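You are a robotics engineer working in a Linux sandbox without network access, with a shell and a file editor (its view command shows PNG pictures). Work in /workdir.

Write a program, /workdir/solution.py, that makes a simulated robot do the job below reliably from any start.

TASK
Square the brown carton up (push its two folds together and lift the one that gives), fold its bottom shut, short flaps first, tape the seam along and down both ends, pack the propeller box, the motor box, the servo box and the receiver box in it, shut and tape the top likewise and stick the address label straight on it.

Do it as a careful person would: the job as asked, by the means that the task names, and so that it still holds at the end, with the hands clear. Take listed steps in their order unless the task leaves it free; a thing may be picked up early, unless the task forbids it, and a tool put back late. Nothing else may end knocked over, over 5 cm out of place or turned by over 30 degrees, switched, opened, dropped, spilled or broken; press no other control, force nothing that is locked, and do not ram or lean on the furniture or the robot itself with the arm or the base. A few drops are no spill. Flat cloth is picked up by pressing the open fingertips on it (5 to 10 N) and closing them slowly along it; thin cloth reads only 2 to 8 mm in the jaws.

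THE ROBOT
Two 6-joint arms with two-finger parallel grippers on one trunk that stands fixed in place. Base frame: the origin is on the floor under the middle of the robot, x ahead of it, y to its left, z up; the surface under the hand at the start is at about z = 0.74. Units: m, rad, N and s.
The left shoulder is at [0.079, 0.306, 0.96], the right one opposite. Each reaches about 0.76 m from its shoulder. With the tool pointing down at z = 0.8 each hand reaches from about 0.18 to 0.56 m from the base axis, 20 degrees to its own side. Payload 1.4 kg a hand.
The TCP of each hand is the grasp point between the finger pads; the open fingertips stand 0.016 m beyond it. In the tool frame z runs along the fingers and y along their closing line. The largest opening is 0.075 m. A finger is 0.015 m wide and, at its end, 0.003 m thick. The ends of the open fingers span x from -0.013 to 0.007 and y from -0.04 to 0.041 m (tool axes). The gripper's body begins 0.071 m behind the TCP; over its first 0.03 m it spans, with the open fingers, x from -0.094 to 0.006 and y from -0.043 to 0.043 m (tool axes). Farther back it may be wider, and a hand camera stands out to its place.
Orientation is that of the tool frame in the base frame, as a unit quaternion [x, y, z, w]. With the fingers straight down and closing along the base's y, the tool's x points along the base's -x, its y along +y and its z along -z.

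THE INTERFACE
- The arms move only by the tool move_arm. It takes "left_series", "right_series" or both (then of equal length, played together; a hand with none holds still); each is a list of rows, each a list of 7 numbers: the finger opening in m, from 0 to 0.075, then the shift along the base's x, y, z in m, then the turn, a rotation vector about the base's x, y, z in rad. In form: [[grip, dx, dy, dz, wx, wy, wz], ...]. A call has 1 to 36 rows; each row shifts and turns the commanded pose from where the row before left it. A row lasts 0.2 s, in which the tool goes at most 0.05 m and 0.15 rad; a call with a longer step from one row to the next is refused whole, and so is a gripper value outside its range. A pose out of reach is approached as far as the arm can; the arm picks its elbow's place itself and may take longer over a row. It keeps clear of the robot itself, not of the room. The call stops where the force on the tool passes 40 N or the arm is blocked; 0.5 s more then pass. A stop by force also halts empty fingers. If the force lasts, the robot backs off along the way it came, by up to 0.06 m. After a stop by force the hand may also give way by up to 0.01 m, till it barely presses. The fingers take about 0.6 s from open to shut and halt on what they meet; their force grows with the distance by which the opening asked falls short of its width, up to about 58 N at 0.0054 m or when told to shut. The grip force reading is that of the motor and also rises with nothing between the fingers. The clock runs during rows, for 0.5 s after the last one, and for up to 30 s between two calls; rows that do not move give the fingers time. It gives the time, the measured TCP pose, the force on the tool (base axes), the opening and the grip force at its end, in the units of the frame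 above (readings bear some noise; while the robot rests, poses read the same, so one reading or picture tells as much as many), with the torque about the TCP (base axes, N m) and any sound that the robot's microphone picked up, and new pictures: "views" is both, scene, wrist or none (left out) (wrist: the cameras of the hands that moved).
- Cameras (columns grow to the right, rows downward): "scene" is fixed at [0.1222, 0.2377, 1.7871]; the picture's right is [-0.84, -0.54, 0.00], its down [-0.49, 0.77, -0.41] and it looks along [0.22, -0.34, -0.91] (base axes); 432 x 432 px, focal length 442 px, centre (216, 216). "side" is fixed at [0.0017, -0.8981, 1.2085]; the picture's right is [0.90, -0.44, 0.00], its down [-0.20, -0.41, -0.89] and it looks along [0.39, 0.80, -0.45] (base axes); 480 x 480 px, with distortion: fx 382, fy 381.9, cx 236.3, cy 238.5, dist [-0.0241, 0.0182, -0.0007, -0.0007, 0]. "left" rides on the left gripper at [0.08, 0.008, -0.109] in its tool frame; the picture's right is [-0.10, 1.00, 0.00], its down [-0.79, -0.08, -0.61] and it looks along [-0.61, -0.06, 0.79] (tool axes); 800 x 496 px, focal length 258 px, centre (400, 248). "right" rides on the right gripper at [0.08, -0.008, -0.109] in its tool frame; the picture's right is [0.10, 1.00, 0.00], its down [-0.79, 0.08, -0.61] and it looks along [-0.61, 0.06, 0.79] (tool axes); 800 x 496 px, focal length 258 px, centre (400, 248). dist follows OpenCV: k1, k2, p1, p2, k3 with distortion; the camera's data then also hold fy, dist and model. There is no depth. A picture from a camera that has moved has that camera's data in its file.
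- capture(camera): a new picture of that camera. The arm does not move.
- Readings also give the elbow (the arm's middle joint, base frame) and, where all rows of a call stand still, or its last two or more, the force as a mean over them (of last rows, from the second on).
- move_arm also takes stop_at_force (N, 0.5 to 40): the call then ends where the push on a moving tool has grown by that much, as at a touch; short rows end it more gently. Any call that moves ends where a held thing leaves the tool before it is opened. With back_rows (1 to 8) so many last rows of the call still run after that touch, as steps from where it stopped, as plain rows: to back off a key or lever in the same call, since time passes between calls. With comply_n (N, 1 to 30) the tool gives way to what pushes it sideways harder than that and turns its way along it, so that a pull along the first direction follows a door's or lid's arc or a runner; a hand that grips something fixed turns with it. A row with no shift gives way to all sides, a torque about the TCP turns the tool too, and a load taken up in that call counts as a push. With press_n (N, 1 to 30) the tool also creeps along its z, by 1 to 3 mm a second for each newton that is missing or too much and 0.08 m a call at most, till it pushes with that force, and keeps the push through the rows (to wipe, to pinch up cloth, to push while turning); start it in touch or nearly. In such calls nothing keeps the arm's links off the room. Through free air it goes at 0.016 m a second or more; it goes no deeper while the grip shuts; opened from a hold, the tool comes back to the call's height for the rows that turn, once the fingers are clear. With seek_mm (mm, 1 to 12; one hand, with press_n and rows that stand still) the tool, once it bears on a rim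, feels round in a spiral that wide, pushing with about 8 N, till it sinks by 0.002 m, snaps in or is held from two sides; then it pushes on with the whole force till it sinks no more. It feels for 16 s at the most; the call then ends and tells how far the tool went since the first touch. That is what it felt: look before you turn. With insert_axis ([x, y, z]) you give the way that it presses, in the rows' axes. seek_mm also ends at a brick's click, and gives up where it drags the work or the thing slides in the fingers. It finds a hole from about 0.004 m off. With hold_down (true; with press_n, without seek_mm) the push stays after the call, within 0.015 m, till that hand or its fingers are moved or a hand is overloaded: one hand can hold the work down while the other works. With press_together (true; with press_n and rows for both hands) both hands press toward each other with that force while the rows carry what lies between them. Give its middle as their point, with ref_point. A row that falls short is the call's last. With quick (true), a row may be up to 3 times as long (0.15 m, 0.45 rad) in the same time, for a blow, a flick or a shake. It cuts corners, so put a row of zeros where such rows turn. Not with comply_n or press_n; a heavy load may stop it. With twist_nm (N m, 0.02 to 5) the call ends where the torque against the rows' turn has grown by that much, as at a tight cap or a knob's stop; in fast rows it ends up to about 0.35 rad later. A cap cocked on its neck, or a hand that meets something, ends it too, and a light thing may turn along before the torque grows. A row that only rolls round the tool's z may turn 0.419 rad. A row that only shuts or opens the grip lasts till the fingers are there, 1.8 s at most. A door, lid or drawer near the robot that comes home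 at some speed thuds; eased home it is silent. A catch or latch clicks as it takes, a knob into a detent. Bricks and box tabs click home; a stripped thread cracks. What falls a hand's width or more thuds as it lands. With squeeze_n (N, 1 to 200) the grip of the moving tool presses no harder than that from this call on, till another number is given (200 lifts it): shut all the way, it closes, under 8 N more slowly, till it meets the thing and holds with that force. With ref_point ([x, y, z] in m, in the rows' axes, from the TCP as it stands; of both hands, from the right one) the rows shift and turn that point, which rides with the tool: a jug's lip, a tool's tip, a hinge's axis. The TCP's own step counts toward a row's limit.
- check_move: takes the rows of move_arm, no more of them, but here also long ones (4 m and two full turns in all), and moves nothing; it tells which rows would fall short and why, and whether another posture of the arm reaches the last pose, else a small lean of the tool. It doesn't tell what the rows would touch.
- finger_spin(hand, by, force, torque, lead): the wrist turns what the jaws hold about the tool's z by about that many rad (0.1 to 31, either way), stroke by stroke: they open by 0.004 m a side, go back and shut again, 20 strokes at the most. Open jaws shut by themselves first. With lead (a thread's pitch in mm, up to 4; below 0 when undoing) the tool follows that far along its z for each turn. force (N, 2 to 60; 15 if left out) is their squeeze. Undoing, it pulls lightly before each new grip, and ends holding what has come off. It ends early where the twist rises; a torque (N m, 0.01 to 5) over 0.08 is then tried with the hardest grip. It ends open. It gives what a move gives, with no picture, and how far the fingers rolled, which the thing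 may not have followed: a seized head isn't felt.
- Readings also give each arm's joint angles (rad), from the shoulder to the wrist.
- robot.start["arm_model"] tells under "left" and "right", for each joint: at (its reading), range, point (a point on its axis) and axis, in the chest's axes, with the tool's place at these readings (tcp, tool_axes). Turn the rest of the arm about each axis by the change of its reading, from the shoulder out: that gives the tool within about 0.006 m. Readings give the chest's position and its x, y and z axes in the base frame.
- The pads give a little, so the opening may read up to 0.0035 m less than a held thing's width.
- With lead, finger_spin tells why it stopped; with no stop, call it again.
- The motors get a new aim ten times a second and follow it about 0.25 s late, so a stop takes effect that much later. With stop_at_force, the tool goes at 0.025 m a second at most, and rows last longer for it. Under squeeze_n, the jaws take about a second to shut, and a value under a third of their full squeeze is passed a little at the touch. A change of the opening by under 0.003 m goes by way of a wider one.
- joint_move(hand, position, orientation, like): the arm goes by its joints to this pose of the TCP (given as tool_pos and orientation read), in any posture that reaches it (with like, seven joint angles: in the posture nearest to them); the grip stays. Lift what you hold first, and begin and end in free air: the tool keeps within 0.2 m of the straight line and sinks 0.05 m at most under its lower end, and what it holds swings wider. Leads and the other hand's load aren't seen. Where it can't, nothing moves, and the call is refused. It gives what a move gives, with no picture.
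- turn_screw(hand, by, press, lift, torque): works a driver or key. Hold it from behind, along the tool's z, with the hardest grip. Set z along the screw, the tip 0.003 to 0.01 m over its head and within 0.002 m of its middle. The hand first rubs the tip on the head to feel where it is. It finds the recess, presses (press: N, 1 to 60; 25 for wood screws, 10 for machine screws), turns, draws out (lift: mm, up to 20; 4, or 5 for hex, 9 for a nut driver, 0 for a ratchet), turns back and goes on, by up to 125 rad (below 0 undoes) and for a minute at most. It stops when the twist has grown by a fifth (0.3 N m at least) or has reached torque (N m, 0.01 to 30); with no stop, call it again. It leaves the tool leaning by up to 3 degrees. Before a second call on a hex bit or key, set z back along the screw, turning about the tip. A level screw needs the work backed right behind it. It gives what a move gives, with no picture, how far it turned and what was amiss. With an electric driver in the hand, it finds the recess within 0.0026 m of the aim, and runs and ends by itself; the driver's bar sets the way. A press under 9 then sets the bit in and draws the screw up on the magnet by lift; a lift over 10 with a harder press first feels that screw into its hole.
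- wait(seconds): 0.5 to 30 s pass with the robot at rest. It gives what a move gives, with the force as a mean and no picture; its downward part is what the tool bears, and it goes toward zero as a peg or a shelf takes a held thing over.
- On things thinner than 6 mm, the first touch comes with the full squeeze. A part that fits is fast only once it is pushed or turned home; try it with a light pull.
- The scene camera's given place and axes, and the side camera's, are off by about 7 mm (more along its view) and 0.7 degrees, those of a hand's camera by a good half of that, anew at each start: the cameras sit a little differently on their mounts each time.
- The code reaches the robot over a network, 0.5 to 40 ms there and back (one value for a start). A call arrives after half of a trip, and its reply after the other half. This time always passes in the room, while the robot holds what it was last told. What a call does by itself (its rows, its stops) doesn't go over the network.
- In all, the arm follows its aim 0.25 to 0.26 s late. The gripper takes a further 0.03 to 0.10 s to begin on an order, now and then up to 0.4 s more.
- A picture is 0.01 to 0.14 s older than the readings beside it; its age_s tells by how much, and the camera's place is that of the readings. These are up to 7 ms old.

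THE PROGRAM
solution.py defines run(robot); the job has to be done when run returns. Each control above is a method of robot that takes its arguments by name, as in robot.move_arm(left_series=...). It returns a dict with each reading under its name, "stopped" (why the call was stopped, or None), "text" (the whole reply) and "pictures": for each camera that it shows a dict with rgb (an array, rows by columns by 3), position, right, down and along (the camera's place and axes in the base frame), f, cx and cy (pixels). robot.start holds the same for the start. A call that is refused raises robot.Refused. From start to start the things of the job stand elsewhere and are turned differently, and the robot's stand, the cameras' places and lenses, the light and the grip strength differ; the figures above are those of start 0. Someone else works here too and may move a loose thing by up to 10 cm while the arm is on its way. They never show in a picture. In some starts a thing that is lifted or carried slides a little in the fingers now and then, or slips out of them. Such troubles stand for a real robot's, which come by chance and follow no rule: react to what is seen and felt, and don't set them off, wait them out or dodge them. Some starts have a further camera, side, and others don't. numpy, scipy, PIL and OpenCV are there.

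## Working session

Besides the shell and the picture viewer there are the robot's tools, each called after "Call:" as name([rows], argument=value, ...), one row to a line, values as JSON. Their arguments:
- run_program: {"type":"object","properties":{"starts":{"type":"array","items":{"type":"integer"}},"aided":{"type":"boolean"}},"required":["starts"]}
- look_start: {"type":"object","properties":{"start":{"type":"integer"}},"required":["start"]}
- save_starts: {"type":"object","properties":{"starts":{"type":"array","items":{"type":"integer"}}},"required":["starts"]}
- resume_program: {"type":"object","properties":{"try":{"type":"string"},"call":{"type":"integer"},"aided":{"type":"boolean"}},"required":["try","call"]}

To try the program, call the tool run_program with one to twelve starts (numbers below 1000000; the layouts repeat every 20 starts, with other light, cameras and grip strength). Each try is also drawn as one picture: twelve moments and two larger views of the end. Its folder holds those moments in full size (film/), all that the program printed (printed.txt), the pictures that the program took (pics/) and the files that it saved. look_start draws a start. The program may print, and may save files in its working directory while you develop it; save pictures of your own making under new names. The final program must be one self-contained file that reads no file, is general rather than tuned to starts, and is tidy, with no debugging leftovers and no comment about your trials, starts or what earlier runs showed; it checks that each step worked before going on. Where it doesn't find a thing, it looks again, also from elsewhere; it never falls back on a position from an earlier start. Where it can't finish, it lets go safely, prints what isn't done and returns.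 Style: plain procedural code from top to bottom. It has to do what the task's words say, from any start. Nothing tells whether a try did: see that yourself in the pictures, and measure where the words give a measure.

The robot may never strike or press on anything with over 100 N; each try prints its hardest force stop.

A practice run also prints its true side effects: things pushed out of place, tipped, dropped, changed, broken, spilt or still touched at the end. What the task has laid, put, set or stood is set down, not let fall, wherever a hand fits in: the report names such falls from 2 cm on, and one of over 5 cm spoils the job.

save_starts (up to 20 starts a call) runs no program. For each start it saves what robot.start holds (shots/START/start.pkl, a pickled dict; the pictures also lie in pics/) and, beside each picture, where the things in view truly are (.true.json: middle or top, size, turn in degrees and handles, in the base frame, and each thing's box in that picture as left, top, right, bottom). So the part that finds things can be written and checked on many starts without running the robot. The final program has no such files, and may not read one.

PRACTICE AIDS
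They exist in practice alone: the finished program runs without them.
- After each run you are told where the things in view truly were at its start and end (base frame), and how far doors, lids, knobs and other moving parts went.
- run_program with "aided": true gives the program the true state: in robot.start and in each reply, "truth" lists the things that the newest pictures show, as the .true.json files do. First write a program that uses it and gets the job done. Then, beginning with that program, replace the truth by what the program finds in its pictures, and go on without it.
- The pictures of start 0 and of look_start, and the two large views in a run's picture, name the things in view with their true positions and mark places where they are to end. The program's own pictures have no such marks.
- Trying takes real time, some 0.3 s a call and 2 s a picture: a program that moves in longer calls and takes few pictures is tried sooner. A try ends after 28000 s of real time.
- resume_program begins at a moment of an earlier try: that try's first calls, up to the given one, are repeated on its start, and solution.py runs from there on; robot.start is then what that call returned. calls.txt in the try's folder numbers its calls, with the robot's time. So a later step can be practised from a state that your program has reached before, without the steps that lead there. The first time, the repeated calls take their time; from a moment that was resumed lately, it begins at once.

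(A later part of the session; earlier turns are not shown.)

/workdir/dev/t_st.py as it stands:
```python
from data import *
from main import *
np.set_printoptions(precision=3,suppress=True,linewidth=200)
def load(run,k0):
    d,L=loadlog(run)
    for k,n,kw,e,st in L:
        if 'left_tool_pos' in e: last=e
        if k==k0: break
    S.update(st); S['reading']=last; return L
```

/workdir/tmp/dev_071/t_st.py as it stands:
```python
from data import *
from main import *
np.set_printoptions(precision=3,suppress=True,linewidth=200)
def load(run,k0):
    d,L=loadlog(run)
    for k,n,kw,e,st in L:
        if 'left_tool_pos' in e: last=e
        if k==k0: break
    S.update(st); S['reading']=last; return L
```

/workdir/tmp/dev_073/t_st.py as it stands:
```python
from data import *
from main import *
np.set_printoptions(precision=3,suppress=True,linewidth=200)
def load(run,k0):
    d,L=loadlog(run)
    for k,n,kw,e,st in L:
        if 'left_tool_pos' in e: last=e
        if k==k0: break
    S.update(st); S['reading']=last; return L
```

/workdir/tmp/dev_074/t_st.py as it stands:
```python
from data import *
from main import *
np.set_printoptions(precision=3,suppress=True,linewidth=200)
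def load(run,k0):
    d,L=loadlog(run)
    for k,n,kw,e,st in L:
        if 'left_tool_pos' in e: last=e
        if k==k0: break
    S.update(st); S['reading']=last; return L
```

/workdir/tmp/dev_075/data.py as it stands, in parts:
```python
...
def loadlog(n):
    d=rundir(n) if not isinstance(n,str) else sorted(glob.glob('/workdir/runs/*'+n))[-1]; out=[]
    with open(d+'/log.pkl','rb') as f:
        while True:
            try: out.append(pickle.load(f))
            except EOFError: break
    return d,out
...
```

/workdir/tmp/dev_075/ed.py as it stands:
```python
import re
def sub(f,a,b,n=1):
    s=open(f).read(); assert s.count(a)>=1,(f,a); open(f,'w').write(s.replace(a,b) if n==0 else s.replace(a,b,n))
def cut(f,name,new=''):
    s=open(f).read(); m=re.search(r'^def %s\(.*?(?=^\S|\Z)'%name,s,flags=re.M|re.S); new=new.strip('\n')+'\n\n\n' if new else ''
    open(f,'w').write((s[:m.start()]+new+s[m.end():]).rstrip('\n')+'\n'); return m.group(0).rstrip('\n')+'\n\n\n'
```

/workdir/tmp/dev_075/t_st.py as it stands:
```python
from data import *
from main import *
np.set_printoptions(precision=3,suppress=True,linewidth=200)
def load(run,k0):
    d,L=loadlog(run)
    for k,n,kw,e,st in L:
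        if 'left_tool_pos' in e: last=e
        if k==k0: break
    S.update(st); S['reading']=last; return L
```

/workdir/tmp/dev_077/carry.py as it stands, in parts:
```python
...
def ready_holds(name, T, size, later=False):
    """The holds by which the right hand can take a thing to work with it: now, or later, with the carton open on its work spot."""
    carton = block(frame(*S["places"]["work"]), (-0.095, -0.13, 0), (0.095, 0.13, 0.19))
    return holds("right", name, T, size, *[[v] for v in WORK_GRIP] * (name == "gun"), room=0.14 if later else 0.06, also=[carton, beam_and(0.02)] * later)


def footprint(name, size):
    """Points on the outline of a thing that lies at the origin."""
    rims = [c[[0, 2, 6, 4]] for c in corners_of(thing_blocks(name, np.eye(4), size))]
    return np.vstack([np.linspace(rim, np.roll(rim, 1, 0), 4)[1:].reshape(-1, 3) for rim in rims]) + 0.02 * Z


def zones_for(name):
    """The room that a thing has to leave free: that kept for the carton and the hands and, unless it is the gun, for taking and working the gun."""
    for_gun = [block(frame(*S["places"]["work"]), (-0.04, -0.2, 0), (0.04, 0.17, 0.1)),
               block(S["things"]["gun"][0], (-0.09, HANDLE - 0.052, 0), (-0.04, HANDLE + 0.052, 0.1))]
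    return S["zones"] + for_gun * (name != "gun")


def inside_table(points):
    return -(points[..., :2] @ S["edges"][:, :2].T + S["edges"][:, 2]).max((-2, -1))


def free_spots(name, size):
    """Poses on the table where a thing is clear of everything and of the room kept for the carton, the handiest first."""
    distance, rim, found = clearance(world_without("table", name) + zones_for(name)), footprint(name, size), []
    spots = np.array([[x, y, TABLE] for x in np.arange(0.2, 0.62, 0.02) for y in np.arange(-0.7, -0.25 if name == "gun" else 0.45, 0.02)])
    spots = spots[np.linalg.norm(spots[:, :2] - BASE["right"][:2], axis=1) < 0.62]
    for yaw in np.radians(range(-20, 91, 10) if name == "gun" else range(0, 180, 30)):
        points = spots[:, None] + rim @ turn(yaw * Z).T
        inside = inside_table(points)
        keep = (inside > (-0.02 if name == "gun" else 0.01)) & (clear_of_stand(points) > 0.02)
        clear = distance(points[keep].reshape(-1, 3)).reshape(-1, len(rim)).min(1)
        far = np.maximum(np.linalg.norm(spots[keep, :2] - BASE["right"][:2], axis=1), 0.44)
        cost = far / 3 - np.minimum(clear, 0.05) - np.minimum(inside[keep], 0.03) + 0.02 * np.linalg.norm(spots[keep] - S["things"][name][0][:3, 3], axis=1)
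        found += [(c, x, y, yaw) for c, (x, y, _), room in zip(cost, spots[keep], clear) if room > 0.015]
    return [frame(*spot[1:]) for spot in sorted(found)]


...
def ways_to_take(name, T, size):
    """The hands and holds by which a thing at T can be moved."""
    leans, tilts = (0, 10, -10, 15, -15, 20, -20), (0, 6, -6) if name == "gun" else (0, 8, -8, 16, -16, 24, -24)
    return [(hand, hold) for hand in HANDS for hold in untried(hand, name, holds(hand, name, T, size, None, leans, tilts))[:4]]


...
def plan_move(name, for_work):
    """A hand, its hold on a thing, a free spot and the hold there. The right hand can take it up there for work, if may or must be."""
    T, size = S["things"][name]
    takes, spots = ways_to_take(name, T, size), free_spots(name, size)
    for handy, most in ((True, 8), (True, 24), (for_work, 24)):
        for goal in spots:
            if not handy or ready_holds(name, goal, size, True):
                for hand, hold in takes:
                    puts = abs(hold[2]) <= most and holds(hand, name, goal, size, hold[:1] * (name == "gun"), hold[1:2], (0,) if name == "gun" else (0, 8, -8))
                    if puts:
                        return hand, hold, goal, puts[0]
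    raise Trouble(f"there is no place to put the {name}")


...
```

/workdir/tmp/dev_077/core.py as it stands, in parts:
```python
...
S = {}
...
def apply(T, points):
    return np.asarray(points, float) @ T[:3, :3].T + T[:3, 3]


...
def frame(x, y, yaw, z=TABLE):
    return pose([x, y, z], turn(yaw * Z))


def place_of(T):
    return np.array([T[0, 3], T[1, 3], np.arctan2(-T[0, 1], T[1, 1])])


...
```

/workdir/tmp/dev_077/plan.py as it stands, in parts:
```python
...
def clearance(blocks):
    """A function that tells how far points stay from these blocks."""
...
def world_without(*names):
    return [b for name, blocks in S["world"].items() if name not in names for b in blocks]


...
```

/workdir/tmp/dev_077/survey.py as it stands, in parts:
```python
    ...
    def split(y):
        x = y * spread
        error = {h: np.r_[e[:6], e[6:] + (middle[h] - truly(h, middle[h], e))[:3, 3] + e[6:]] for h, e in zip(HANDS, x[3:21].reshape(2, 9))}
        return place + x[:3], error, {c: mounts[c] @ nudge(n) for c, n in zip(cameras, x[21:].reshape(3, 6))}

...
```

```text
truly, at the start (base frame, m): brown carton middle [0.401, -0.138, 0.742], turned -103.0 degrees; propeller box middle [0.577, -0.265, 0.757], turned -105.0 degrees; brown carton inside top [0.357, -0.129, 0.828], turned -103.0 degrees; motor box middle [0.481, 0.195, 0.76], turned -136.0 degrees; servo box middle [0.335, 0.225, 0.758], turned 80.0 degrees; receiver box middle [0.393, 0.063, 0.753], turned -6.0 degrees; address label middle [0.581, 0.093, 0.815], turned -103.0 degrees; brown carton front bottom flap middle [0.309, -0.118, 0.742], turned to 0.0 degrees (shut 90.0, open 0.0); brown carton left bottom flap middle [0.321, -0.084, 0.749], turned to 0.0 degrees (shut 90.0, open 0.0); brown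 carton back bottom flap middle [0.272, -0.284, 0.752], turned to 0.0 degrees (shut 90.0, open 0.0); brown carton left wall middle [0.409, -0.104, 0.749], turned to 2.0 degrees (shut 90.0, open 0.0); brown carton back wall middle [0.364, -0.304, 0.752], turned to 178.0 degrees (shut 90.0, open 0.0); brown carton right bottom flap middle [0.268, -0.319, 0.745], turned to -0.0 degrees (shut 90.0, open 0.0); brown carton right wall middle [0.356, -0.339, 0.745], turned to 2.0 degrees (shut 90.0, open 0.0); brown carton left top flap middle [0.496, -0.124, 0.749], turned to 0.0 degrees (shut 90.0, open 0.0); brown carton front top flap middle [0.493, -0.159, 0.742], turned to 0.0 degrees (shut 90.0, open 0.0)
truly, at the end (base frame, m): brown carton middle [0.486, -0.139, 0.792], turned -65.0 degrees; address label middle [0.448, -0.16, 0.845], turned -155.0 degrees; red tape gun middle [0.292, -0.605, 0.769], turned -2.0 degrees; brown carton right top flap middle [0.441, -0.25, 0.839], turned to 90.0 degrees (shut 90.0, open 0.0); brown carton right wall middle [0.46, -0.289, 0.792], turned to 87.8 degrees (shut 90.0, open 0.0); brown carton back wall middle [0.331, -0.218, 0.792], turned to 92.2 degrees (shut 90.0, open 0.0); brown carton back top flap middle [0.37, -0.2, 0.843], turned to 89.8 degrees (shut 90.0, open 0.0); brown carton front top flap middle [0.447, -0.157, 0.843], turned to 90.2 degrees (shut 90.0, open 0.0); brown carton left top flap middle [0.376, -0.107, 0.839], turned to 90.0 degrees (shut 90.0, open 0.0)
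truly, parts that move: brown carton front bottom flap turns from 90 (shut) to 0 (open) degrees: 0 at the start, -1.5 to 90.3 on the way, 90 at the end; brown carton left bottom flap turns from 90 (shut) to 0 (open) degrees: 0 at the start, -21.4 to 150.6 on the way, 89.8 at the end; brown carton back bottom flap turns from 90 (shut) to 0 (open) degrees: 0 at the start, -0.3 to 90.3 on the way, 90 at the end; brown carton left wall turns from 90 (shut) to 0 (open) degrees: 2 at the start, 2 to 135 on the way, 87.8 at the end; brown carton back wall turns from 90 (shut) to 0 (open) degrees: 178 at the start, 45 to 178 on the way, 92.2 at the end; brown carton right bottom flap turns from 90 (shut) to 0 (open) degrees: -0 at the start, -1.6 to 149.4 on the way, 89.8 at the end; brown carton right wall turns from 90 (shut) to 0 (open) degrees: 2 at the start, 2 to 135 on the way, 87.8 at the end; brown carton left top flap turns from 90 (shut) to 0 (open) degrees: 0 at the start, 0 to 96.6 on the way, 90 at the end
end: call 735 t 1358.7 wall 1745 mid 0.408 -0.178 0.052 yaw -65 tilt 90 BB=90 BT=90 FT=90 LT=90 LW=88 RT=90

start 141: the program ran to its end; ended at 641 s after 374 calls; force stops 0; side effects: none; picture: runs/077_start141/film.png
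truly, at the start (base frame, m): brown carton middle [0.351, 0.012, 0.742], turned -103.0 degrees; propeller box middle [0.527, -0.115, 0.757], turned -105.0 degrees; brown carton inside top [0.307, 0.021, 0.828], turned -103.0 degrees; motor box middle [0.291, 0.357, 0.76], turned -96.0 degrees; servo box middle [0.386, 0.182, 0.758], turned -29.0 degrees; receiver box middle [0.397, 0.271, 0.753], turned -80.0 degrees; address label middle [0.531, 0.243, 0.815], turned -103.0 degrees; brown carton back bottom flap middle [0.222, -0.134, 0.752], turned to 0.0 degrees (shut 90.0, open 0.0); brown carton back wall middle [0.314, -0.154, 0.752], turned to 178.0 degrees (shut 90.0, open 0.0); brown carton front bottom flap middle [0.259, 0.032, 0.742], turned to 0.0 degrees (shut 90.0, open 0.0); brown carton left bottom flap middle [0.271, 0.066, 0.749], turned to 0.0 degrees (shut 90.0, open 0.0); brown carton left wall middle [0.359, 0.046, 0.749], turned to 2.0 degrees (shut 90.0, open 0.0); brown carton back top flap middle [0.405, -0.175, 0.752], turned to 0.0 degrees (shut 90.0, open 0.0); label feeder middle [0.557, 0.237, 0.777], turned -103.0 degrees; brown carton front top flap middle [0.443, -0.009, 0.742], turned to 0.0 degrees (shut 90.0, open 0.0); brown carton left top flap middle [0.446, 0.026, 0.749], turned to 0.0 degrees (shut 90.0, open 0.0)
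truly, at the end (base frame, m): brown carton middle [0.313, -0.179, 0.876], turned -55.0 degrees; propeller box middle [0.24, -0.419, 0.757], turned 120.0 degrees; brown carton inside top [0.384, -0.129, 0.921], turned -55.0 degrees; motor box middle [0.291, 0.357, 0.76], turned -96.0 degrees; servo box middle [0.298, 0.194, 0.758], turned 0.0 degrees; receiver box middle [0.397, 0.271, 0.753], turned -80.0 degrees; address label middle [0.531, 0.243, 0.815], turned -103.0 degrees; red tape gun middle [0.466, -0.441, 0.769], turned -10.0 degrees; brown carton right wall middle [0.456, -0.232, 0.876], turned to 87.7 degrees (shut 90.0, open 0.0); brown carton front bottom flap middle [0.341, -0.159, 0.953], turned to 53.1 degrees (shut 90.0, open 0.0); brown carton right bottom flap middle [0.432, -0.195, 0.923], turned to 89.8 degrees (shut 90.0, open 0.0); washing basket middle [0.394, -0.752, 0.775], turned 167.0 degrees; brown carton front top flap middle [0.313, -0.179, 0.783], turned to 0.4 degrees (shut 90.0, open 0.0); brown carton right top flap middle [0.455, -0.232, 0.787], turned to -0.0 degrees (shut 90.0, open 0.0); folded t-shirt middle [0.013, -0.727, 0.769], turned 169.0 degrees; label feeder middle [0.557, 0.237, 0.777], turned -103.0 degrees
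truly, parts that move: brown carton back bottom flap turns from 90 (shut) to 0 (open) degrees: 0 at the start, -0.4 to 90.3 on the way, 53.4 at the end; brown carton back wall turns from 90 (shut) to 0 (open) degrees: 178 at the start, 45 to 178 on the way, 92.3 at the end; brown carton front bottom flap turns from 90 (shut) to 0 (open) degrees: 0 at the start, -1.5 to 89.8 on the way, 53.1 at the end; brown carton left bottom flap turns from 90 (shut) to 0 (open) degrees: 0 at the start, -21.5 to 151.4 on the way, 91.7 at the end; brown carton left wall turns from 90 (shut) to 0 (open) degrees: 2 at the start, 2 to 135 on the way, 87.7 at the end; brown carton back top flap turns from 90 (shut) to 0 (open) degrees: 0 at the start, 0 to 2.1 on the way, 1.3 at the end; brown carton front top flap turns from 90 (shut) to 0 (open) degrees: 0 at the start, 0 to 1.4 on the way, 0.4 at the end; brown carton left top flap turns from 90 (shut) to 0 (open) degrees: 0 at the start, 0 to 0 on the way, -0 at the end
call 286 trouble: there is no place to put the gun @ plan_move<move<fetch
call 305 trouble: there is no place to put the gun @ plan_move<move<fetch
call 324 trouble: there is no place to put the gun @ plan_move<move<fetch
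call 343 trouble: there is no place to put the gun @ plan_move<move<fetch
call 362 trouble: there is no place to put the gun @ plan_move<move<fetch
NOT DONE 5 tape the bottom
end: call 374 t 641.0 wall 778 yaw -55 tilt 90 FB=53 RB=90

start 146: the program ran to its end; ended at 1368 s after 769 calls; force stops 0; side effects: none; picture: runs/077_start146/film.png
truly, at the start (base frame, m): brown carton middle [0.466, -0.095, 0.742], turned -99.0 degrees; propeller box middle [0.627, -0.215, 0.757], turned -105.0 degrees; brown carton inside top [0.422, -0.088, 0.828], turned -99.0 degrees; motor box middle [0.452, 0.133, 0.76], turned 12.0 degrees; servo box middle [0.387, 0.27, 0.758], turned -98.0 degrees; receiver box middle [0.49, 0.239, 0.753], turned 149.0 degrees; address label middle [0.643, 0.128, 0.815], turned -92.0 degrees; brown carton back bottom flap middle [0.346, -0.248, 0.752], turned to 0.0 degrees (shut 90.0, open 0.0); brown carton right bottom flap middle [0.344, -0.283, 0.745], turned to -0.0 degrees (shut 90.0, open 0.0); brown carton back wall middle [0.439, -0.262, 0.752], turned to 178.0 degrees (shut 90.0, open 0.0); brown carton front bottom flap middle [0.373, -0.08, 0.742], turned to 0.0 degrees (shut 90.0, open 0.0); brown carton left bottom flap middle [0.382, -0.046, 0.749], turned to 0.0 degrees (shut 90.0, open 0.0); brown carton right wall middle [0.433, -0.297, 0.745], turned to 2.0 degrees (shut 90.0, open 0.0); brown carton left wall middle [0.471, -0.06, 0.749], turned to 2.0 degrees (shut 90.0, open 0.0); brown carton back top flap middle [0.531, -0.277, 0.752], turned to 0.0 degrees (shut 90.0, open 0.0); brown carton front top flap middle [0.558, -0.11, 0.742], turned to 0.0 degrees (shut 90.0, open 0.0)
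truly, at the end (base frame, m): brown carton middle [0.483, -0.134, 0.792], turned -65.0 degrees; address label middle [0.444, -0.159, 0.845], turned -155.0 degrees; red tape gun middle [0.311, -0.55, 0.769], turned 11.0 degrees; brown carton right top flap middle [0.438, -0.246, 0.839], turned to 90.0 degrees (shut 90.0, open 0.0); brown carton right wall middle [0.458, -0.284, 0.792], turned to 87.8 degrees (shut 90.0, open 0.0); brown carton back wall middle [0.329, -0.214, 0.792], turned to 92.2 degrees (shut 90.0, open 0.0); brown carton back top flap middle [0.368, -0.195, 0.843], turned to 89.9 degrees (shut 90.0, open 0.0); folded t-shirt middle [0.113, -0.827, 0.769], turned 169.0 degrees; folded t-shirt middle [0.122, -0.832, 0.749], turned 166.0 degrees; brown carton front top flap middle [0.444, -0.153, 0.843], turned to 90.3 degrees (shut 90.0, open 0.0); brown carton left top flap middle [0.374, -0.102, 0.839], turned to 90.0 degrees (shut 90.0, open 0.0)
truly, parts that move: brown carton back bottom flap turns from 90 (shut) to 0 (open) degrees: 0 at the start, -1 to 90.3 on the way, 90 at the end; brown carton right bottom flap turns from 90 (shut) to 0 (open) degrees: -0 at the start, -2.1 to 148.4 on the way, 89.8 at the end; brown carton back wall turns from 90 (shut) to 0 (open) degrees: 178 at the start, 45 to 178 on the way, 92.2 at the end; brown carton front bottom flap turns from 90 (shut) to 0 (open) degrees: 0 at the start, -1.5 to 90.3 on the way, 90 at the end; brown carton left bottom flap turns from 90 (shut) to 0 (open) degrees: 0 at the start, -21 to 145.4 on the way, 89.8 at the end; brown carton right wall turns from 90 (shut) to 0 (open) degrees: 2 at the start, 2 to 135 on the way, 87.8 at the end; brown carton left wall turns from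 90 (shut) to 0 (open) degrees: 2 at the start, 2 to 135 on the way, 87.8 at the end; brown carton back top flap turns from 90 (shut) to 0 (open) degrees: 0 at the start, -0.7 to 90.3 on the way, 89.9 at the end
end: call 769 t 1366.7 wall 1574 mid 0.406 -0.174 0.052 yaw -65 tilt 90 BT=90 FT=90 LT=90 LW=88 RT=90

start 143: the program ran to its end; ended at 1393 s after 788 calls; force stops 0; side effects: none; picture: runs/077_start143/film.png
truly, at the start (base frame, m): brown carton middle [0.467, -0.09, 0.742], turned -109.0 degrees; propeller box middle [0.627, -0.215, 0.757], turned -105.0 degrees; brown carton inside top [0.424, -0.076, 0.828], turned -109.0 degrees; motor box middle [0.373, 0.153, 0.76], turned 88.0 degrees; servo box middle [0.468, 0.234, 0.758], turned -178.0 degrees; receiver box middle [0.479, 0.101, 0.753], turned 39.0 degrees; address label middle [0.668, 0.096, 0.815], turned -81.0 degrees; brown carton back bottom flap middle [0.323, -0.221, 0.752], turned to 0.0 degrees (shut 90.0, open 0.0); brown carton back wall middle [0.412, -0.251, 0.752], turned to 178.0 degrees (shut 90.0, open 0.0); brown carton right bottom flap middle [0.315, -0.255, 0.745], turned to -0.0 degrees (shut 90.0, open 0.0); brown carton right wall middle [0.4, -0.285, 0.745], turned to 2.0 degrees (shut 90.0, open 0.0); brown carton front bottom flap middle [0.378, -0.06, 0.742], turned to 0.0 degrees (shut 90.0, open 0.0); brown carton left bottom flap middle [0.393, -0.028, 0.749], turned to 0.0 degrees (shut 90.0, open 0.0); brown carton left wall middle [0.478, -0.057, 0.749], turned to 2.0 degrees (shut 90.0, open 0.0); brown carton back top flap middle [0.5, -0.282, 0.752], turned to 0.0 degrees (shut 90.0, open 0.0); brown carton right top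 flap middle [0.485, -0.314, 0.745], turned to -0.0 degrees (shut 90.0, open 0.0)
truly, at the end (base frame, m): brown carton middle [0.474, -0.116, 0.792], turned -63.0 degrees; address label middle [0.436, -0.138, 0.845], turned -154.0 degrees; red tape gun middle [0.331, -0.461, 0.769], turned 29.0 degrees; brown carton right top flap middle [0.432, -0.229, 0.839], turned to 90.0 degrees (shut 90.0, open 0.0); brown carton right wall middle [0.453, -0.266, 0.792], turned to 87.8 degrees (shut 90.0, open 0.0); brown carton back wall middle [0.322, -0.2, 0.792], turned to 92.2 degrees (shut 90.0, open 0.0); brown carton back top flap middle [0.361, -0.181, 0.843], turned to 90.0 degrees (shut 90.0, open 0.0); folded t-shirt middle [0.113, -0.827, 0.769], turned 169.0 degrees; folded t-shirt middle [0.122, -0.832, 0.749], turned 166.0 degrees; brown carton front top flap middle [0.435, -0.135, 0.843], turned to 90.3 degrees (shut 90.0, open 0.0); brown carton left top flap middle [0.363, -0.087, 0.839], turned to 90.0 degrees (shut 90.0, open 0.0)
truly, parts that move: brown carton back bottom flap turns from 90 (shut) to 0 (open) degrees: 0 at the start, -1.1 to 90.3 on the way, 90 at the end; brown carton back wall turns from 90 (shut) to 0 (open) degrees: 178 at the start, 45 to 178 on the way, 92.2 at the end; brown carton right bottom flap turns from 90 (shut) to 0 (open) degrees: -0 at the start, -1.3 to 150.2 on the way, 89.8 at the end; brown carton right wall turns from 90 (shut) to 0 (open) degrees: 2 at the start, 2 to 135 on the way, 87.8 at the end; brown carton front bottom flap turns from 90 (shut) to 0 (open) degrees: 0 at the start, -1.5 to 90.3 on the way, 90 at the end; brown carton left bottom flap turns from 90 (shut) to 0 (open) degrees: 0 at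 the start, -21.2 to 148.9 on the way, 89.8 at the end; brown carton left wall turns from 90 (shut) to 0 (open) degrees: 2 at the start, 2 to 135 on the way, 87.8 at the end; brown carton back top flap turns from 90 (shut) to 0 (open) degrees: 0 at the start, -1.3 to 90.3 on the way, 90 at the end
end: call 788 t 1390.9 wall 1581 mid 0.398 -0.158 0.052 yaw -63 tilt 90 BB=90 BT=90 FT=90 LT=90 LW=88 RT=90

start 149: the program ran to its end; ended at 1329 s after 754 calls; force stops 0; side effects: none; picture: runs/077_start149/film.png
truly, at the start (base frame, m): brown carton middle [0.351, -0.138, 0.742], turned -103.0 degrees; propeller box middle [0.527, -0.265, 0.757], turned -105.0 degrees; brown carton inside top [0.307, -0.129, 0.828], turned -103.0 degrees; motor box middle [0.307, 0.159, 0.76], turned -92.0 degrees; servo box middle [0.42, 0.175, 0.758], turned 164.0 degrees; receiver box middle [0.417, 0.083, 0.753], turned -35.0 degrees; address label middle [0.531, 0.093, 0.815], turned -103.0 degrees; brown carton left wall middle [0.359, -0.104, 0.749], turned to 2.0 degrees (shut 90.0, open 0.0); brown carton front top flap middle [0.443, -0.159, 0.742], turned to 0.0 degrees (shut 90.0, open 0.0); brown carton left top flap middle [0.446, -0.124, 0.749], turned to 0.0 degrees (shut 90.0, open 0.0); brown carton back wall middle [0.314, -0.304, 0.752], turned to 178.0 degrees (shut 90.0, open 0.0); brown carton front bottom flap middle [0.259, -0.118, 0.742], turned to 0.0 degrees (shut 90.0, open 0.0); brown carton left bottom flap middle [0.271, -0.084, 0.749], turned to 0.0 degrees (shut 90.0, open 0.0); brown carton back top flap middle [0.405, -0.325, 0.752], turned to 0.0 degrees (shut 90.0, open 0.0); brown carton back bottom flap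 middle [0.222, -0.284, 0.752], turned to 0.0 degrees (shut 90.0, open 0.0); brown carton right wall middle [0.306, -0.339, 0.745], turned to 2.0 degrees (shut 90.0, open 0.0)
truly, at the end (base frame, m): brown carton middle [0.474, -0.131, 0.792], turned -64.0 degrees; address label middle [0.439, -0.153, 0.845], turned -153.0 degrees; red tape gun middle [0.236, -0.572, 0.769], turned -11.0 degrees; brown carton right top flap middle [0.432, -0.244, 0.839], turned to 89.9 degrees (shut 90.0, open 0.0); brown carton right wall middle [0.452, -0.282, 0.792], turned to 87.9 degrees (shut 90.0, open 0.0); brown carton back wall middle [0.322, -0.214, 0.792], turned to 92.1 degrees (shut 90.0, open 0.0); brown carton back top flap middle [0.36, -0.195, 0.843], turned to 89.9 degrees (shut 90.0, open 0.0); brown carton front top flap middle [0.436, -0.151, 0.843], turned to 90.2 degrees (shut 90.0, open 0.0); brown carton left top flap middle [0.364, -0.102, 0.839], turned to 89.9 degrees (shut 90.0, open 0.0)
truly, parts that move: brown carton left wall turns from 90 (shut) to 0 (open) degrees: 2 at the start, 2 to 135 on the way, 87.9 at the end; brown carton front top flap turns from 90 (shut) to 0 (open) degrees: 0 at the start, -1.3 to 90.3 on the way, 90.2 at the end; brown carton left top flap turns from 90 (shut) to 0 (open) degrees: 0 at the start, 0 to 94.5 on the way, 89.9 at the end; brown carton back wall turns from 90 (shut) to 0 (open) degrees: 178 at the start, 45 to 178 on the way, 92.1 at the end; brown carton front bottom flap turns from 90 (shut) to 0 (open) degrees: 0 at the start, -1.5 to 90.4 on the way, 90 at the end; brown carton left bottom flap turns from 90 (shut) to 0 (open) degrees: 0 at the start, -21.6 to 152 on the way, 89.8 at the end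; brown carton back top flap turns from 90 (shut) to 0 (open) degrees: 0 at the start, -0.3 to 90.3 on the way, 89.9 at the end; brown carton back bottom flap turns from 90 (shut) to 0 (open) degrees: 0 at the start, -0.9 to 90.3 on the way, 90 at the end
end: call 754 t 1327.2 wall 1519 mid 0.398 -0.172 0.052 yaw -64 tilt 90 BT=90 FT=90 LT=90 LW=88 RT=90

start 150: the program ran to its end; ended at 1334 s after 758 calls; force stops 0; side effects: none; picture: runs/077_start150/film.png
truly, at the start (base frame, m): brown carton middle [0.422, -0.099, 0.742], turned -108.0 degrees; propeller box middle [0.577, -0.215, 0.757], turned -105.0 degrees; brown carton inside top [0.38, -0.085, 0.828], turned -108.0 degrees; motor box middle [0.362, 0.115, 0.76], turned 8.0 degrees; servo box middle [0.414, 0.247, 0.758], turned 129.0 degrees; receiver box middle [0.487, 0.118, 0.753], turned 122.0 degrees; address label middle [0.629, 0.135, 0.815], turned -130.0 degrees; brown carton front bottom flap middle [0.333, -0.07, 0.742], turned to 0.0 degrees (shut 90.0, open 0.0); brown carton left bottom flap middle [0.348, -0.038, 0.749], turned to 0.0 degrees (shut 90.0, open 0.0); brown carton left wall middle [0.433, -0.066, 0.749], turned to 2.0 degrees (shut 90.0, open 0.0); brown carton back bottom flap middle [0.279, -0.231, 0.752], turned to 0.0 degrees (shut 90.0, open 0.0); brown carton back wall middle [0.368, -0.26, 0.752], turned to 178.0 degrees (shut 90.0, open 0.0); brown carton right bottom flap middle [0.272, -0.265, 0.745], turned to -0.0 degrees (shut 90.0, open 0.0); brown carton right wall middle [0.357, -0.294, 0.745], turned to 2.0 degrees (shut 90.0, open 0.0); brown carton left top flap middle [0.518, -0.094, 0.749], turned to 0.0 degrees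 (shut 90.0, open 0.0); brown carton front top flap middle [0.511, -0.129, 0.742], turned to 0.0 degrees (shut 90.0, open 0.0)
truly, at the end (base frame, m): brown carton middle [0.474, -0.13, 0.792], turned -64.0 degrees; address label middle [0.433, -0.157, 0.845], turned -155.0 degrees; red tape gun middle [0.268, -0.478, 0.769], turned 29.0 degrees; brown carton right top flap middle [0.431, -0.243, 0.839], turned to 89.9 degrees (shut 90.0, open 0.0); brown carton right wall middle [0.451, -0.281, 0.792], turned to 88.0 degrees (shut 90.0, open 0.0); brown carton back wall middle [0.321, -0.212, 0.792], turned to 92.0 degrees (shut 90.0, open 0.0); brown carton back top flap middle [0.359, -0.193, 0.843], turned to 89.8 degrees (shut 90.0, open 0.0); brown carton back bottom flap middle [0.359, -0.193, 0.742], turned to 90.0 degrees (shut 90.0, open 0.0); brown carton front top flap middle [0.435, -0.149, 0.843], turned to 90.2 degrees (shut 90.0, open 0.0); folded t-shirt middle [0.063, -0.827, 0.769], turned 169.0 degrees; brown carton left top flap middle [0.364, -0.1, 0.839], turned to 89.9 degrees (shut 90.0, open 0.0); folded t-shirt middle [0.072, -0.832, 0.749], turned 166.0 degrees
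truly, parts that move: brown carton front bottom flap turns from 90 (shut) to 0 (open) degrees: 0 at the start, -1.5 to 90.3 on the way, 90 at the end; brown carton left bottom flap turns from 90 (shut) to 0 (open) degrees: 0 at the start, -21.7 to 149.3 on the way, 89.8 at the end; brown carton left wall turns from 90 (shut) to 0 (open) degrees: 2 at the start, 2 to 135 on the way, 88 at the end; brown carton back bottom flap turns from 90 (shut) to 0 (open) degrees: 0 at the start, -1.2 to 90.3 on the way, 90 at the end; brown carton back wall turns from 90 (shut) to 0 (open) degrees: 178 at the start, 45 to 178 on the way, 92 at the end; brown carton right bottom flap turns from 90 (shut) to 0 (open) degrees: -0 at the start, -1.4 to 149.6 on the way, 89.8 at the end; brown carton right wall turns from 90 (shut) to 0 (open) degrees: 2 at the start, 2 to 135 on the way, 88 at the end; brown carton left top flap turns from 90 (shut) to 0 (open) degrees: 0 at the start, 0 to 95.5 on the way, 89.9 at the end
end: call 758 t 1332.5 wall 1525 mid 0.397 -0.171 0.052 yaw -64 tilt 90 BB=90 BT=90 FT=90 LT=90 LW=88 RT=90

start 155: the program ran to its end; ended at 1373 s after 765 calls; force stops 0; side effects: none; picture: runs/077_start155/film.png
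truly, at the start (base frame, m): brown carton middle [0.367, 0.035, 0.742], turned -93.0 degrees; propeller box middle [0.571, -0.143, 0.757], turned -106.0 degrees; brown carton inside top [0.323, 0.037, 0.828], turned -93.0 degrees; motor box middle [0.554, 0.313, 0.76], turned -174.0 degrees; servo box middle [0.447, 0.278, 0.758], turned -99.0 degrees; receiver box middle [0.319, 0.244, 0.753], turned 156.0 degrees; address label middle [0.647, 0.23, 0.815], turned -95.0 degrees; brown carton back bottom flap middle [0.266, -0.13, 0.752], turned to 0.0 degrees (shut 90.0, open 0.0); brown carton back wall middle [0.359, -0.135, 0.752], turned to 178.0 degrees (shut 90.0, open 0.0); brown carton right bottom flap middle [0.268, -0.166, 0.745], turned to -0.0 degrees (shut 90.0, open 0.0); brown carton front bottom flap middle [0.273, 0.039, 0.742], turned to 0.0 degrees (shut 90.0, open 0.0); brown carton right wall middle [0.358, -0.17, 0.745], turned to 2.0 degrees (shut 90.0, open 0.0); brown carton left bottom flap middle [0.279, 0.074, 0.749], turned to 0.0 degrees (shut 90.0, open 0.0); brown carton left wall middle [0.369, 0.07, 0.749], turned to 2.0 degrees (shut 90.0, open 0.0); brown carton back top flap middle [0.453, -0.139, 0.752], turned to 0.0 degrees (shut 90.0, open 0.0); brown carton right top flap middle [0.448, -0.174, 0.745], turned to -0.0 degrees (shut 90.0, open 0.0)
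truly, at the end (base frame, m): brown carton middle [0.473, -0.105, 0.792], turned -65.0 degrees; address label middle [0.436, -0.127, 0.845], turned -156.0 degrees; red tape gun middle [0.334, -0.46, 0.769], turned 18.0 degrees; brown carton right top flap middle [0.427, -0.216, 0.839], turned to 89.9 degrees (shut 90.0, open 0.0); brown carton right wall middle [0.447, -0.254, 0.792], turned to 88.0 degrees (shut 90.0, open 0.0); folded t-shirt middle [0.063, -0.727, 0.769], turned 169.0 degrees; folded t-shirt middle [0.072, -0.732, 0.749], turned 166.0 degrees; brown carton back wall middle [0.318, -0.183, 0.792], turned to 92.0 degrees (shut 90.0, open 0.0); brown carton back top flap middle [0.357, -0.165, 0.843], turned to 89.8 degrees (shut 90.0, open 0.0); washing basket middle [0.444, -0.752, 0.775], turned 167.0 degrees; brown carton back bottom flap middle [0.357, -0.165, 0.742], turned to 90.0 degrees (shut 90.0, open 0.0); brown carton front top flap middle [0.434, -0.123, 0.843], turned to 90.2 degrees (shut 90.0, open 0.0)
truly, parts that move: brown carton back bottom flap turns from 90 (shut) to 0 (open) degrees: 0 at the start, -0.4 to 90.3 on the way, 90 at the end; brown carton back wall turns from 90 (shut) to 0 (open) degrees: 178 at the start, 45 to 178 on the way, 92 at the end; brown carton right bottom flap turns from 90 (shut) to 0 (open) degrees: -0 at the start, -1 to 146.8 on the way, 89.8 at the end; brown carton front bottom flap turns from 90 (shut) to 0 (open) degrees: 0 at the start, -1.5 to 90.4 on the way, 90 at the end; brown carton right wall turns from 90 (shut) to 0 (open) degrees: 2 at the start, 2 to 135 on the way, 88 at the end; brown carton left bottom flap turns from 90 (shut) to 0 (open) degrees: 0 at the start, -21.6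 to 153.8 on the way, 89.7 at the end; brown carton left wall turns from 90 (shut) to 0 (open) degrees: 2 at the start, 2 to 135 on the way, 88 at the end; brown carton back top flap turns from 90 (shut) to 0 (open) degrees: 0 at the start, -0.5 to 90.3 on the way, 89.8 at the end
end: call 765 t 1371.2 wall 1571 mid 0.395 -0.144 0.052 yaw -65 tilt 90 BB=90 BT=90 FT=90 LT=90 LW=88 RT=90

start 142: the program ran to its end; ended at 1345 s after 750 calls; force stops 0; side effects: none; picture: runs/077_start142/film.png
truly, at the start (base frame, m): brown carton middle [0.401, -0.038, 0.742], turned -103.0 degrees; propeller box middle [0.577, -0.165, 0.757], turned -105.0 degrees; brown carton inside top [0.357, -0.029, 0.828], turned -103.0 degrees; motor box middle [0.305, 0.18, 0.76], turned 82.0 degrees; servo box middle [0.456, 0.267, 0.758], turned -66.0 degrees; receiver box middle [0.465, 0.155, 0.753], turned 115.0 degrees; address label middle [0.581, 0.193, 0.815], turned -103.0 degrees; brown carton back bottom flap middle [0.272, -0.184, 0.752], turned to 0.0 degrees (shut 90.0, open 0.0); brown carton front bottom flap middle [0.309, -0.018, 0.742], turned to 0.0 degrees (shut 90.0, open 0.0); brown carton left bottom flap middle [0.321, 0.016, 0.749], turned to 0.0 degrees (shut 90.0, open 0.0); brown carton back wall middle [0.364, -0.204, 0.752], turned to 178.0 degrees (shut 90.0, open 0.0); brown carton left wall middle [0.409, -0.004, 0.749], turned to 2.0 degrees (shut 90.0, open 0.0); brown carton back top flap middle [0.455, -0.225, 0.752], turned to 0.0 degrees (shut 90.0, open 0.0); brown carton front top flap middle [0.493, -0.059, 0.742], turned to 0.0 degrees (shut 90.0, open 0.0); brown carton left top flap middle [0.496, -0.024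, 0.749], turned to 0.0 degrees (shut 90.0, open 0.0); red tape gun middle [0.34, -0.461, 0.769], turned -3.0 degrees
truly, at the end (base frame, m): brown carton middle [0.473, -0.097, 0.792], turned -66.0 degrees; address label middle [0.434, -0.118, 0.845], turned -156.0 degrees; red tape gun middle [0.302, -0.46, 0.769], turned 10.0 degrees; brown carton right top flap middle [0.426, -0.208, 0.839], turned to 90.0 degrees (shut 90.0, open 0.0); brown carton right wall middle [0.445, -0.247, 0.792], turned to 87.8 degrees (shut 90.0, open 0.0); brown carton back wall middle [0.317, -0.174, 0.792], turned to 92.2 degrees (shut 90.0, open 0.0); brown carton back top flap middle [0.357, -0.157, 0.843], turned to 89.9 degrees (shut 90.0, open 0.0); folded t-shirt middle [0.063, -0.777, 0.769], turned 169.0 degrees; folded t-shirt middle [0.072, -0.782, 0.749], turned 166.0 degrees; washing basket middle [0.444, -0.802, 0.775], turned 167.0 degrees; brown carton back bottom flap middle [0.357, -0.157, 0.742], turned to 90.0 degrees (shut 90.0, open 0.0); brown carton front top flap middle [0.433, -0.115, 0.843], turned to 90.3 degrees (shut 90.0, open 0.0)
truly, parts that move: brown carton back bottom flap turns from 90 (shut) to 0 (open) degrees: 0 at the start, -0.7 to 90.3 on the way, 90 at the end; brown carton front bottom flap turns from 90 (shut) to 0 (open) degrees: 0 at the start, -1.5 to 90.3 on the way, 90 at the end; brown carton left bottom flap turns from 90 (shut) to 0 (open) degrees: 0 at the start, -20.5 to 151.8 on the way, 89.7 at the end; brown carton back wall turns from 90 (shut) to 0 (open) degrees: 178 at the start, 45 to 178 on the way, 92.2 at the end; brown carton left wall turns from 90 (shut) to 0 (open) degrees: 2 at the start, 2 to 135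 on the way, 87.8 at the end; brown carton back top flap turns from 90 (shut) to 0 (open) degrees: 0 at the start, 0 to 90.3 on the way, 89.9 at the end; brown carton front top flap turns from 90 (shut) to 0 (open) degrees: 0 at the start, -1.4 to 90.3 on the way, 90.3 at the end; brown carton left top flap turns from 90 (shut) to 0 (open) degrees: 0 at the start, 0 to 95.2 on the way, 90 at the end
end: call 750 t 1343.7 wall 1537 mid 0.395 -0.136 0.052 yaw -66 tilt 90 BB=90 BT=90 FB=90 FT=90 LT=90 LW=88 RT=90

start 159: the program ran to its end; ended at 1374 s after 739 calls; force stops 0; side effects: none; picture: runs/077_start159/film.png
truly, at the start (base frame, m): brown carton middle [0.401, -0.138, 0.742], turned -103.0 degrees; propeller box middle [0.577, -0.265, 0.757], turned -105.0 degrees; brown carton inside top [0.357, -0.129, 0.828], turned -103.0 degrees; motor box middle [0.328, 0.049, 0.76], turned -144.0 degrees; servo box middle [0.328, 0.205, 0.758], turned -128.0 degrees; receiver box middle [0.494, 0.19, 0.753], turned 86.0 degrees; address label middle [0.581, 0.093, 0.815], turned -103.0 degrees; brown carton back bottom flap middle [0.272, -0.284, 0.752], turned to 0.0 degrees (shut 90.0, open 0.0); brown carton back wall middle [0.364, -0.304, 0.752], turned to 178.0 degrees (shut 90.0, open 0.0); brown carton front bottom flap middle [0.309, -0.118, 0.742], turned to 0.0 degrees (shut 90.0, open 0.0); brown carton left bottom flap middle [0.321, -0.084, 0.749], turned to 0.0 degrees (shut 90.0, open 0.0); brown carton right bottom flap middle [0.268, -0.319, 0.745], turned to -0.0 degrees (shut 90.0, open 0.0); brown carton left wall middle [0.409, -0.104, 0.749], turned to 2.0 degrees (shut 90.0, open 0.0); brown carton right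 wall middle [0.356, -0.339, 0.745], turned to 2.0 degrees (shut 90.0, open 0.0); brown carton back top flap middle [0.455, -0.325, 0.752], turned to 0.0 degrees (shut 90.0, open 0.0); brown carton front top flap middle [0.493, -0.159, 0.742], turned to 0.0 degrees (shut 90.0, open 0.0)
truly, at the end (base frame, m): brown carton middle [0.479, -0.131, 0.792], turned -64.0 degrees; address label middle [0.44, -0.15, 0.845], turned -154.0 degrees; red tape gun middle [0.306, -0.625, 0.769], turned 0.0 degrees; brown carton right top flap middle [0.435, -0.243, 0.839], turned to 90.0 degrees (shut 90.0, open 0.0); brown carton right wall middle [0.455, -0.281, 0.792], turned to 87.8 degrees (shut 90.0, open 0.0); brown carton back wall middle [0.325, -0.212, 0.792], turned to 92.2 degrees (shut 90.0, open 0.0); brown carton back top flap middle [0.364, -0.193, 0.843], turned to 89.9 degrees (shut 90.0, open 0.0); brown carton back bottom flap middle [0.364, -0.193, 0.742], turned to 90.0 degrees (shut 90.0, open 0.0); brown carton front top flap middle [0.44, -0.149, 0.843], turned to 90.3 degrees (shut 90.0, open 0.0); brown carton left top flap middle [0.369, -0.1, 0.839], turned to 90.0 degrees (shut 90.0, open 0.0)
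truly, parts that move: brown carton back bottom flap turns from 90 (shut) to 0 (open) degrees: 0 at the start, -0.8 to 90.3 on the way, 90 at the end; brown carton back wall turns from 90 (shut) to 0 (open) degrees: 178 at the start, 45 to 178 on the way, 92.2 at the end; brown carton front bottom flap turns from 90 (shut) to 0 (open) degrees: 0 at the start, -1.5 to 90.3 on the way, 90.1 at the end; brown carton left bottom flap turns from 90 (shut) to 0 (open) degrees: 0 at the start, -21.3 to 149.8 on the way, 89.8 at the end; brown carton right bottom flap turns from 90 (shut) to 0 (open) degrees: -0 at the start, -1.3 to 150 on the way, 89.8 at the end; brown carton left wall turns from 90 (shut) to 0 (open) degrees: 2 at the start, 2 to 135 on the way, 87.8 at the end; brown carton right wall turns from 90 (shut) to 0 (open) degrees: 2 at the start, 2 to 135 on the way, 87.8 at the end; brown carton back top flap turns from 90 (shut) to 0 (open) degrees: 0 at the start, 0 to 90.3 on the way, 89.9 at the end
end: call 739 t 1373.0 wall 1608 mid 0.402 -0.171 0.052 yaw -64 tilt 90 BT=90 FT=90 LT=90 LW=88 RT=90
```

```bash
cd /workdir/dev; ./G 077_start141 | grep -E "move |slide|shut|spot (gun|prop)|MARK" | cut -c1-130 | head -32; ./G 077_start158 15 17 | cut -c1-260; cat > t_141.py <<'E'
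from t_st import *
load('077_start141',285); T,size=S['things']['gun']
print({n:place_of(t[0]) for n,t in S['things'].items()}, S['edges'], S['places']['work'],S['carton'][:3])
print('ready',ready_holds('gun',T,size),'takes',ways_to_take('gun',T,size))
sp=free_spots('gun',None); print(len(sp),[place_of(g).round(2) for g in sp][:30])
ok=[g for g in sp if ready_holds('gun',g,None,True)]; print('handy',[place_of(g).round(2) for g in ok])
ok=[g for g in sp if ready_holds('gun',g,None,False)]; print('now',[place_of(g).round(2) for g in ok])
E
python3 t_141.py
```

```text
1== MARK 0 find the things: call 1 t=1 wall 1 cpu 2
43  > spot gun [ 0.294 -0.409 -0.047] 1.06 0.98 [0.001 0.001 0.005] | err [4. 2.] 0 z 0.029 age 0
47  > spot propeller box [ 0.528 -0.109  1.313] 1.16 0.97 [0.001 0.002 0.006] | err [1. 6.] 0 z 0.017 age 0
52== MARK 1 square the carton up: call 52 t=116 wall 275 cpu 47
52  > move gun right (180, -15, 0) [ 0.46  -0.44  -0.175] (180, -15, 0)
57  > spot gun [ 0.288 -0.41  -0.038] 0.48 0.85 [0.002 0.002 0.006] | err [-2.  1.] 1 z 0.029 age 0
63  > shut gun 0.0254
75  > spot gun [ 0.466 -0.441 -0.17 ] 0.43 0.84 [0.002 0.002 0.006] | err [ 0. -0.] 0 z 0.029 age 0
76  > move propeller box right (180, 10, 0) [ 0.24  -0.42   2.094] (0, 10, 8)
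79  > spot propeller box [ 0.528 -0.107  1.319] 0.75 0.99 [0.002 0.002 0.005] | err [1. 8.] 1 z 0.017 age 0
83  > shut propeller box 0.0349
95  > spot propeller box [ 0.24  -0.423  2.095] 0.65 0.99 [0.002 0.002 0.005] | err [ 0. -4.] 0 z 0.017 age 0
96  > move servo box left (180, 0, 0) [ 0.3  0.2 -0. ] (180, 0, 0)
105  > shut servo box 0.0416
193== MARK 2 stand it up: call 193 t=311 wall 464 cpu 66
245== MARK 3 fold the bottom's short flaps: call 245 t=402 wall 550 cpu 76
263== MARK 4 fold the bottom's long flaps: call 263 t=447 wall 588 cpu 80
284== MARK 5 tape the bottom: call 284 t=508 wall 641 cpu 85
#15 t=33 travel<survey L e=2,8,-9 a=6 F=1,-1,1 g=75.0  !['row 7 (row 7: the arm would meet the other arm; short by 0.011 m and 0.052 rad)']
Trouble: an arm fell short
  > TROUBLE an arm fell short @ play<travel<survey<look_round<attempt
  > show trouble mid 0.318 -0.201 0.007 yaw -85 tilt 0 LW=2
{'gun': array([ 0.466, -0.441, -0.17 ]), 'propeller box': array([ 0.24 , -0.423,  2.095]), 'motor box': array([ 0.291,  0.363, -0.105]), 'servo box': array([0.301, 0.2  , 0.003]), 'receiver box': array([ 0.399,  0.277, -1.392]), 'label': array([ 0.53 ,  0.248, -0.221])} [[-0.978  0.208  0.153]
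 [ 0.208  0.978 -0.469]
 [-0.208 -0.978 -0.446]] [ 0.39  -0.125  0.559] [ 0.386 -0.128  0.608]
ready [] takes [('right', (180, 0, 0)), ('right', (180, -10, 0)), ('right', (180, 10, 0)), ('right', (180, -15, 0))]
188 [array([ 0.46, -0.42, -0.35]), array([ 0.48, -0.44, -0.35]), array([ 0.48, -0.44, -0.17]), array([ 0.5 , -0.44, -0.35]), array([ 0.5 , -0.46, -0.17]), array([ 0.5 , -0.46, -0.  ]), array([ 0.48, -0.42, -0.35]), array([ 0.46, -0.44, -0.35]), array([ 0.5 , -0.44, -0.17]), array([ 0.42, -0.38, -0.35]), array([ 0.44, -0.42, -0.35]), array([ 0.44, -0.4 , -0.35]), array([ 0.48, -0.44, -0.  ]), array([ 0.52, -0.46, -0.17]), array([ 0.46, -0.42, -0.17]), array([ 0.48, -0.46, -0.  ]), array([ 0.52, -0.44, -0.35]), array([ 0.48, -0.46, -0.17]), array([ 0.5 , -0.42, -0.35]), array([ 0.52, -0.46, -0.  ]), array([ 0.46, -0.4 , -0.35]), array([ 0.48, -0.42, -0.17]), array([ 0.5 , -0.48, -0.  ]), array([ 0.44, -0.38, -0.  ]), array([ 0.46, -0.44, -0.17]), array([ 0.42, -0.4 , -0.35]), array([ 0.54, -0.46, -0.17]), array([ 0.48, -0.46, -0.35]), array([ 0.44, -0.4 , -0.17]), array([ 0.52, -0.48, -0.  ])]
handy []
now [array([ 0.46, -0.44,  0.52]), array([ 0.44, -0.44,  0.52])]
```

```bash
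cd /workdir/dev; python3 - <<'E'
from ed import *
sub('carry.py','''def free_spots(name, size):
    """Poses on the table where a thing is clear of everything and of the room kept for the carton, the handiest first."""
    distance, rim, found = clearance(world_without("table", name) + zones_for(name)), footprint(name, size), []''','''def free_spots(name, size, to_stay=True):
    """Poses on the table where a thing is clear of everything and, if it is to stay, of the room kept for the carton, the handiest first."""
    distance, rim, found = clearance(world_without("table", name) + zones_for(name) * to_stay), footprint(name, size), []''')
sub('carry.py','''    takes, spots = ways_to_take(name, T, size), free_spots(name, size)
    for handy, most in ((True, 8), (True, 24), (for_work, 24)):
        for goal in spots:
            if not handy or ready_holds(name, goal, size, True):
''','''    takes = ways_to_take(name, T, size)
    for handy, most in ((True, 8), (True, 24), (False, 24)):
        for goal in free_spots(name, size, handy or not for_work):
            if not (handy or for_work) or ready_holds(name, goal, size, handy):
''')
E
cat >> t_141.py <<'E'
import time; t=time.time(); r=plan_move('gun',True); print(r[0],r[1],place_of(r[2]),r[3],time.time()-t)
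ok=[g for g in free_spots('gun',None,False) if ready_holds('gun',g,None,False)]; print('now',len(ok),[place_of(g).round(2) for g in ok[:12]])
for p in ((0.4,-0.4,0.7),(0.42,-0.4,0.7),(0.38,-0.4,0.52),(0.4,-0.42,0.52)):
    g=frame(*p); pts=apply(g,footprint('gun',None)); print(p,'inside',inside_table(pts),'world',clearance(world_without('table','gun'))(pts).min(),'zones',clearance(S['zones'])(pts).min(),ready_holds('gun',g,None,True),ready_holds('gun',g,None))
E
python3 t_141.py | tail -6; sed -n '/^def table_edges/,/^def carton_faces/p' see.py; ./G 077_start141 | grep -i "edge"; ./G 074_start101 | grep -i "edge\|move gun"
```

```text
right (180, 0, 0) [ 0.46  -0.4    1.396] (180, 0, 0) 2.685556173324585
now 11 [array([ 0.46, -0.4 ,  1.4 ]), array([ 0.46, -0.42,  1.57]), array([ 0.44, -0.4 ,  1.4 ]), array([ 0.44, -0.4 ,  1.22]), array([ 0.46, -0.44,  0.52]), array([ 0.44, -0.44,  0.52]), array([ 0.42, -0.4 ,  1.22]), array([ 0.48, -0.42,  1.57]), array([ 0.42, -0.4 ,  1.05]), array([ 0.4 , -0.4 ,  1.22]), array([ 0.4 , -0.4 ,  1.05])]
(0.4, -0.4, 0.7) inside -0.0010228496081789995 world 0.013127457284215382 zones 0.025006388878553165 [(0, -10, 0)] [(0, -10, 0)]
(0.42, -0.4, 0.7) inside 0.003135384208176162 world -0.0013983413059052985 zones 0.02778985089775443 [(0, -10, 0)] [(0, -10, 0)]
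(0.38, -0.4, 0.52) inside 0.009932745014685995 world 0.0036121128255013 zones 0.030949355932654965 [] [(0, -10, 0)]
(0.4, -0.42, 0.52) inside -0.005471973183634793 world 0.013903282916984394 zones 0.05353817932668764 [] [(0, -10, 0)]
def table_edges(views):
    """The table's near, left and right edge, as rows (nx, ny, offset)."""
    cells = level_grid(S["carton"], 0.75, TABLE)
    seen_as = sum(table_map(view, "table", cells) for view in views)
    near = clearance(world_without("table", "stand", "leaflet"))(cells.reshape(-1, 3)).reshape(seen_as.shape)
    parts = cv2.connectedComponents(cv2.morphologyEx(((seen_as > 0.3) | (near < 0.01)).astype(np.uint8), cv2.MORPH_OPEN, np.ones((5, 5))))[1]
    votes = np.where((parts == parts[len(parts) // 2, len(parts) // 2]) | (near < 0.02), 1, -0.6)
    shown = (seen_as != 0) & (clear_of_stand(cells[..., None, :]) > 0.01)
    cells, votes = cells[shown] - frame(*S["carton"][:3])[:3, 3], votes[shown]

    def edge(n, along, least, most, beyond):
        band = (cells @ n > beyond) & (cells @ along > least) & (cells @ along < most)
        strips = np.bincount((cells[band] @ n / CELL).astype(int), votes[band])
        k = np.cumsum(strips).argmax() + 1
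        return min(strips[k - 3:k].sum(), -2 * strips[k:k + 3].sum()), *n[:2], -k * CELL - n[:2] @ S["carton"][:2]

    fits = [np.array([edge(-x, y, -0.4, 0.4, 0), edge(y, x, -0.15, 0.4, 0.3), edge(-y, x, -0.15, 0.4, 0.3)])
            for x, y, _ in (rot(Z, yaw).T for yaw in range(-35, 36))]
    return max(fits, key=lambda fit: fit[:, 0].sum())[:, 1:]


def carton_faces(x):
52  > move gun right (180, -15, 0) [ 0.28  -0.46   0.175] (180, -15, 0)
59  > move gun right (180, -15, 0) [ 0.28  -0.46   0.175] (180, -15, 0)
66  > move gun right (180, -15, 0) [ 0.28  -0.46   0.175] (180, -15, 0)
```

```bash
cd /workdir/dev; cat > t_jump.py <<'E'
from data import *
import sys,re
for d in sorted(glob.glob('/workdir/runs/07[3457]_*')):
    _,L=loadlog(d.split('/')[-1]); last={}; touched=set(); out=[]
    for k,name,kw,e,st in L:
        for h,v in st.get('held',{}).items(): touched.add(v[0])
        for t in e.get('truth',[]):
            n=t['name'].replace('red tape ','')
            if n in('gun','propeller box','motor box','servo box','receiver box','label feeder') and 'middle' in t:
                p=np.array(t['middle'])
                if n in last and n not in touched and np.linalg.norm(p-last[n][1])>0.008 and n not in st.get('packed',[]): out.append((n,last[n][0],k,((p-last[n][1])*1000).round()))
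                last[n]=(k,p)
                if not any(v[0]==n for v in st.get('held',{}).values()): touched.discard(n)
    if out: print(d.split('/')[-1],out)
E
python3 t_jump.py | cut -c1-250
```

```text
(no output)
```

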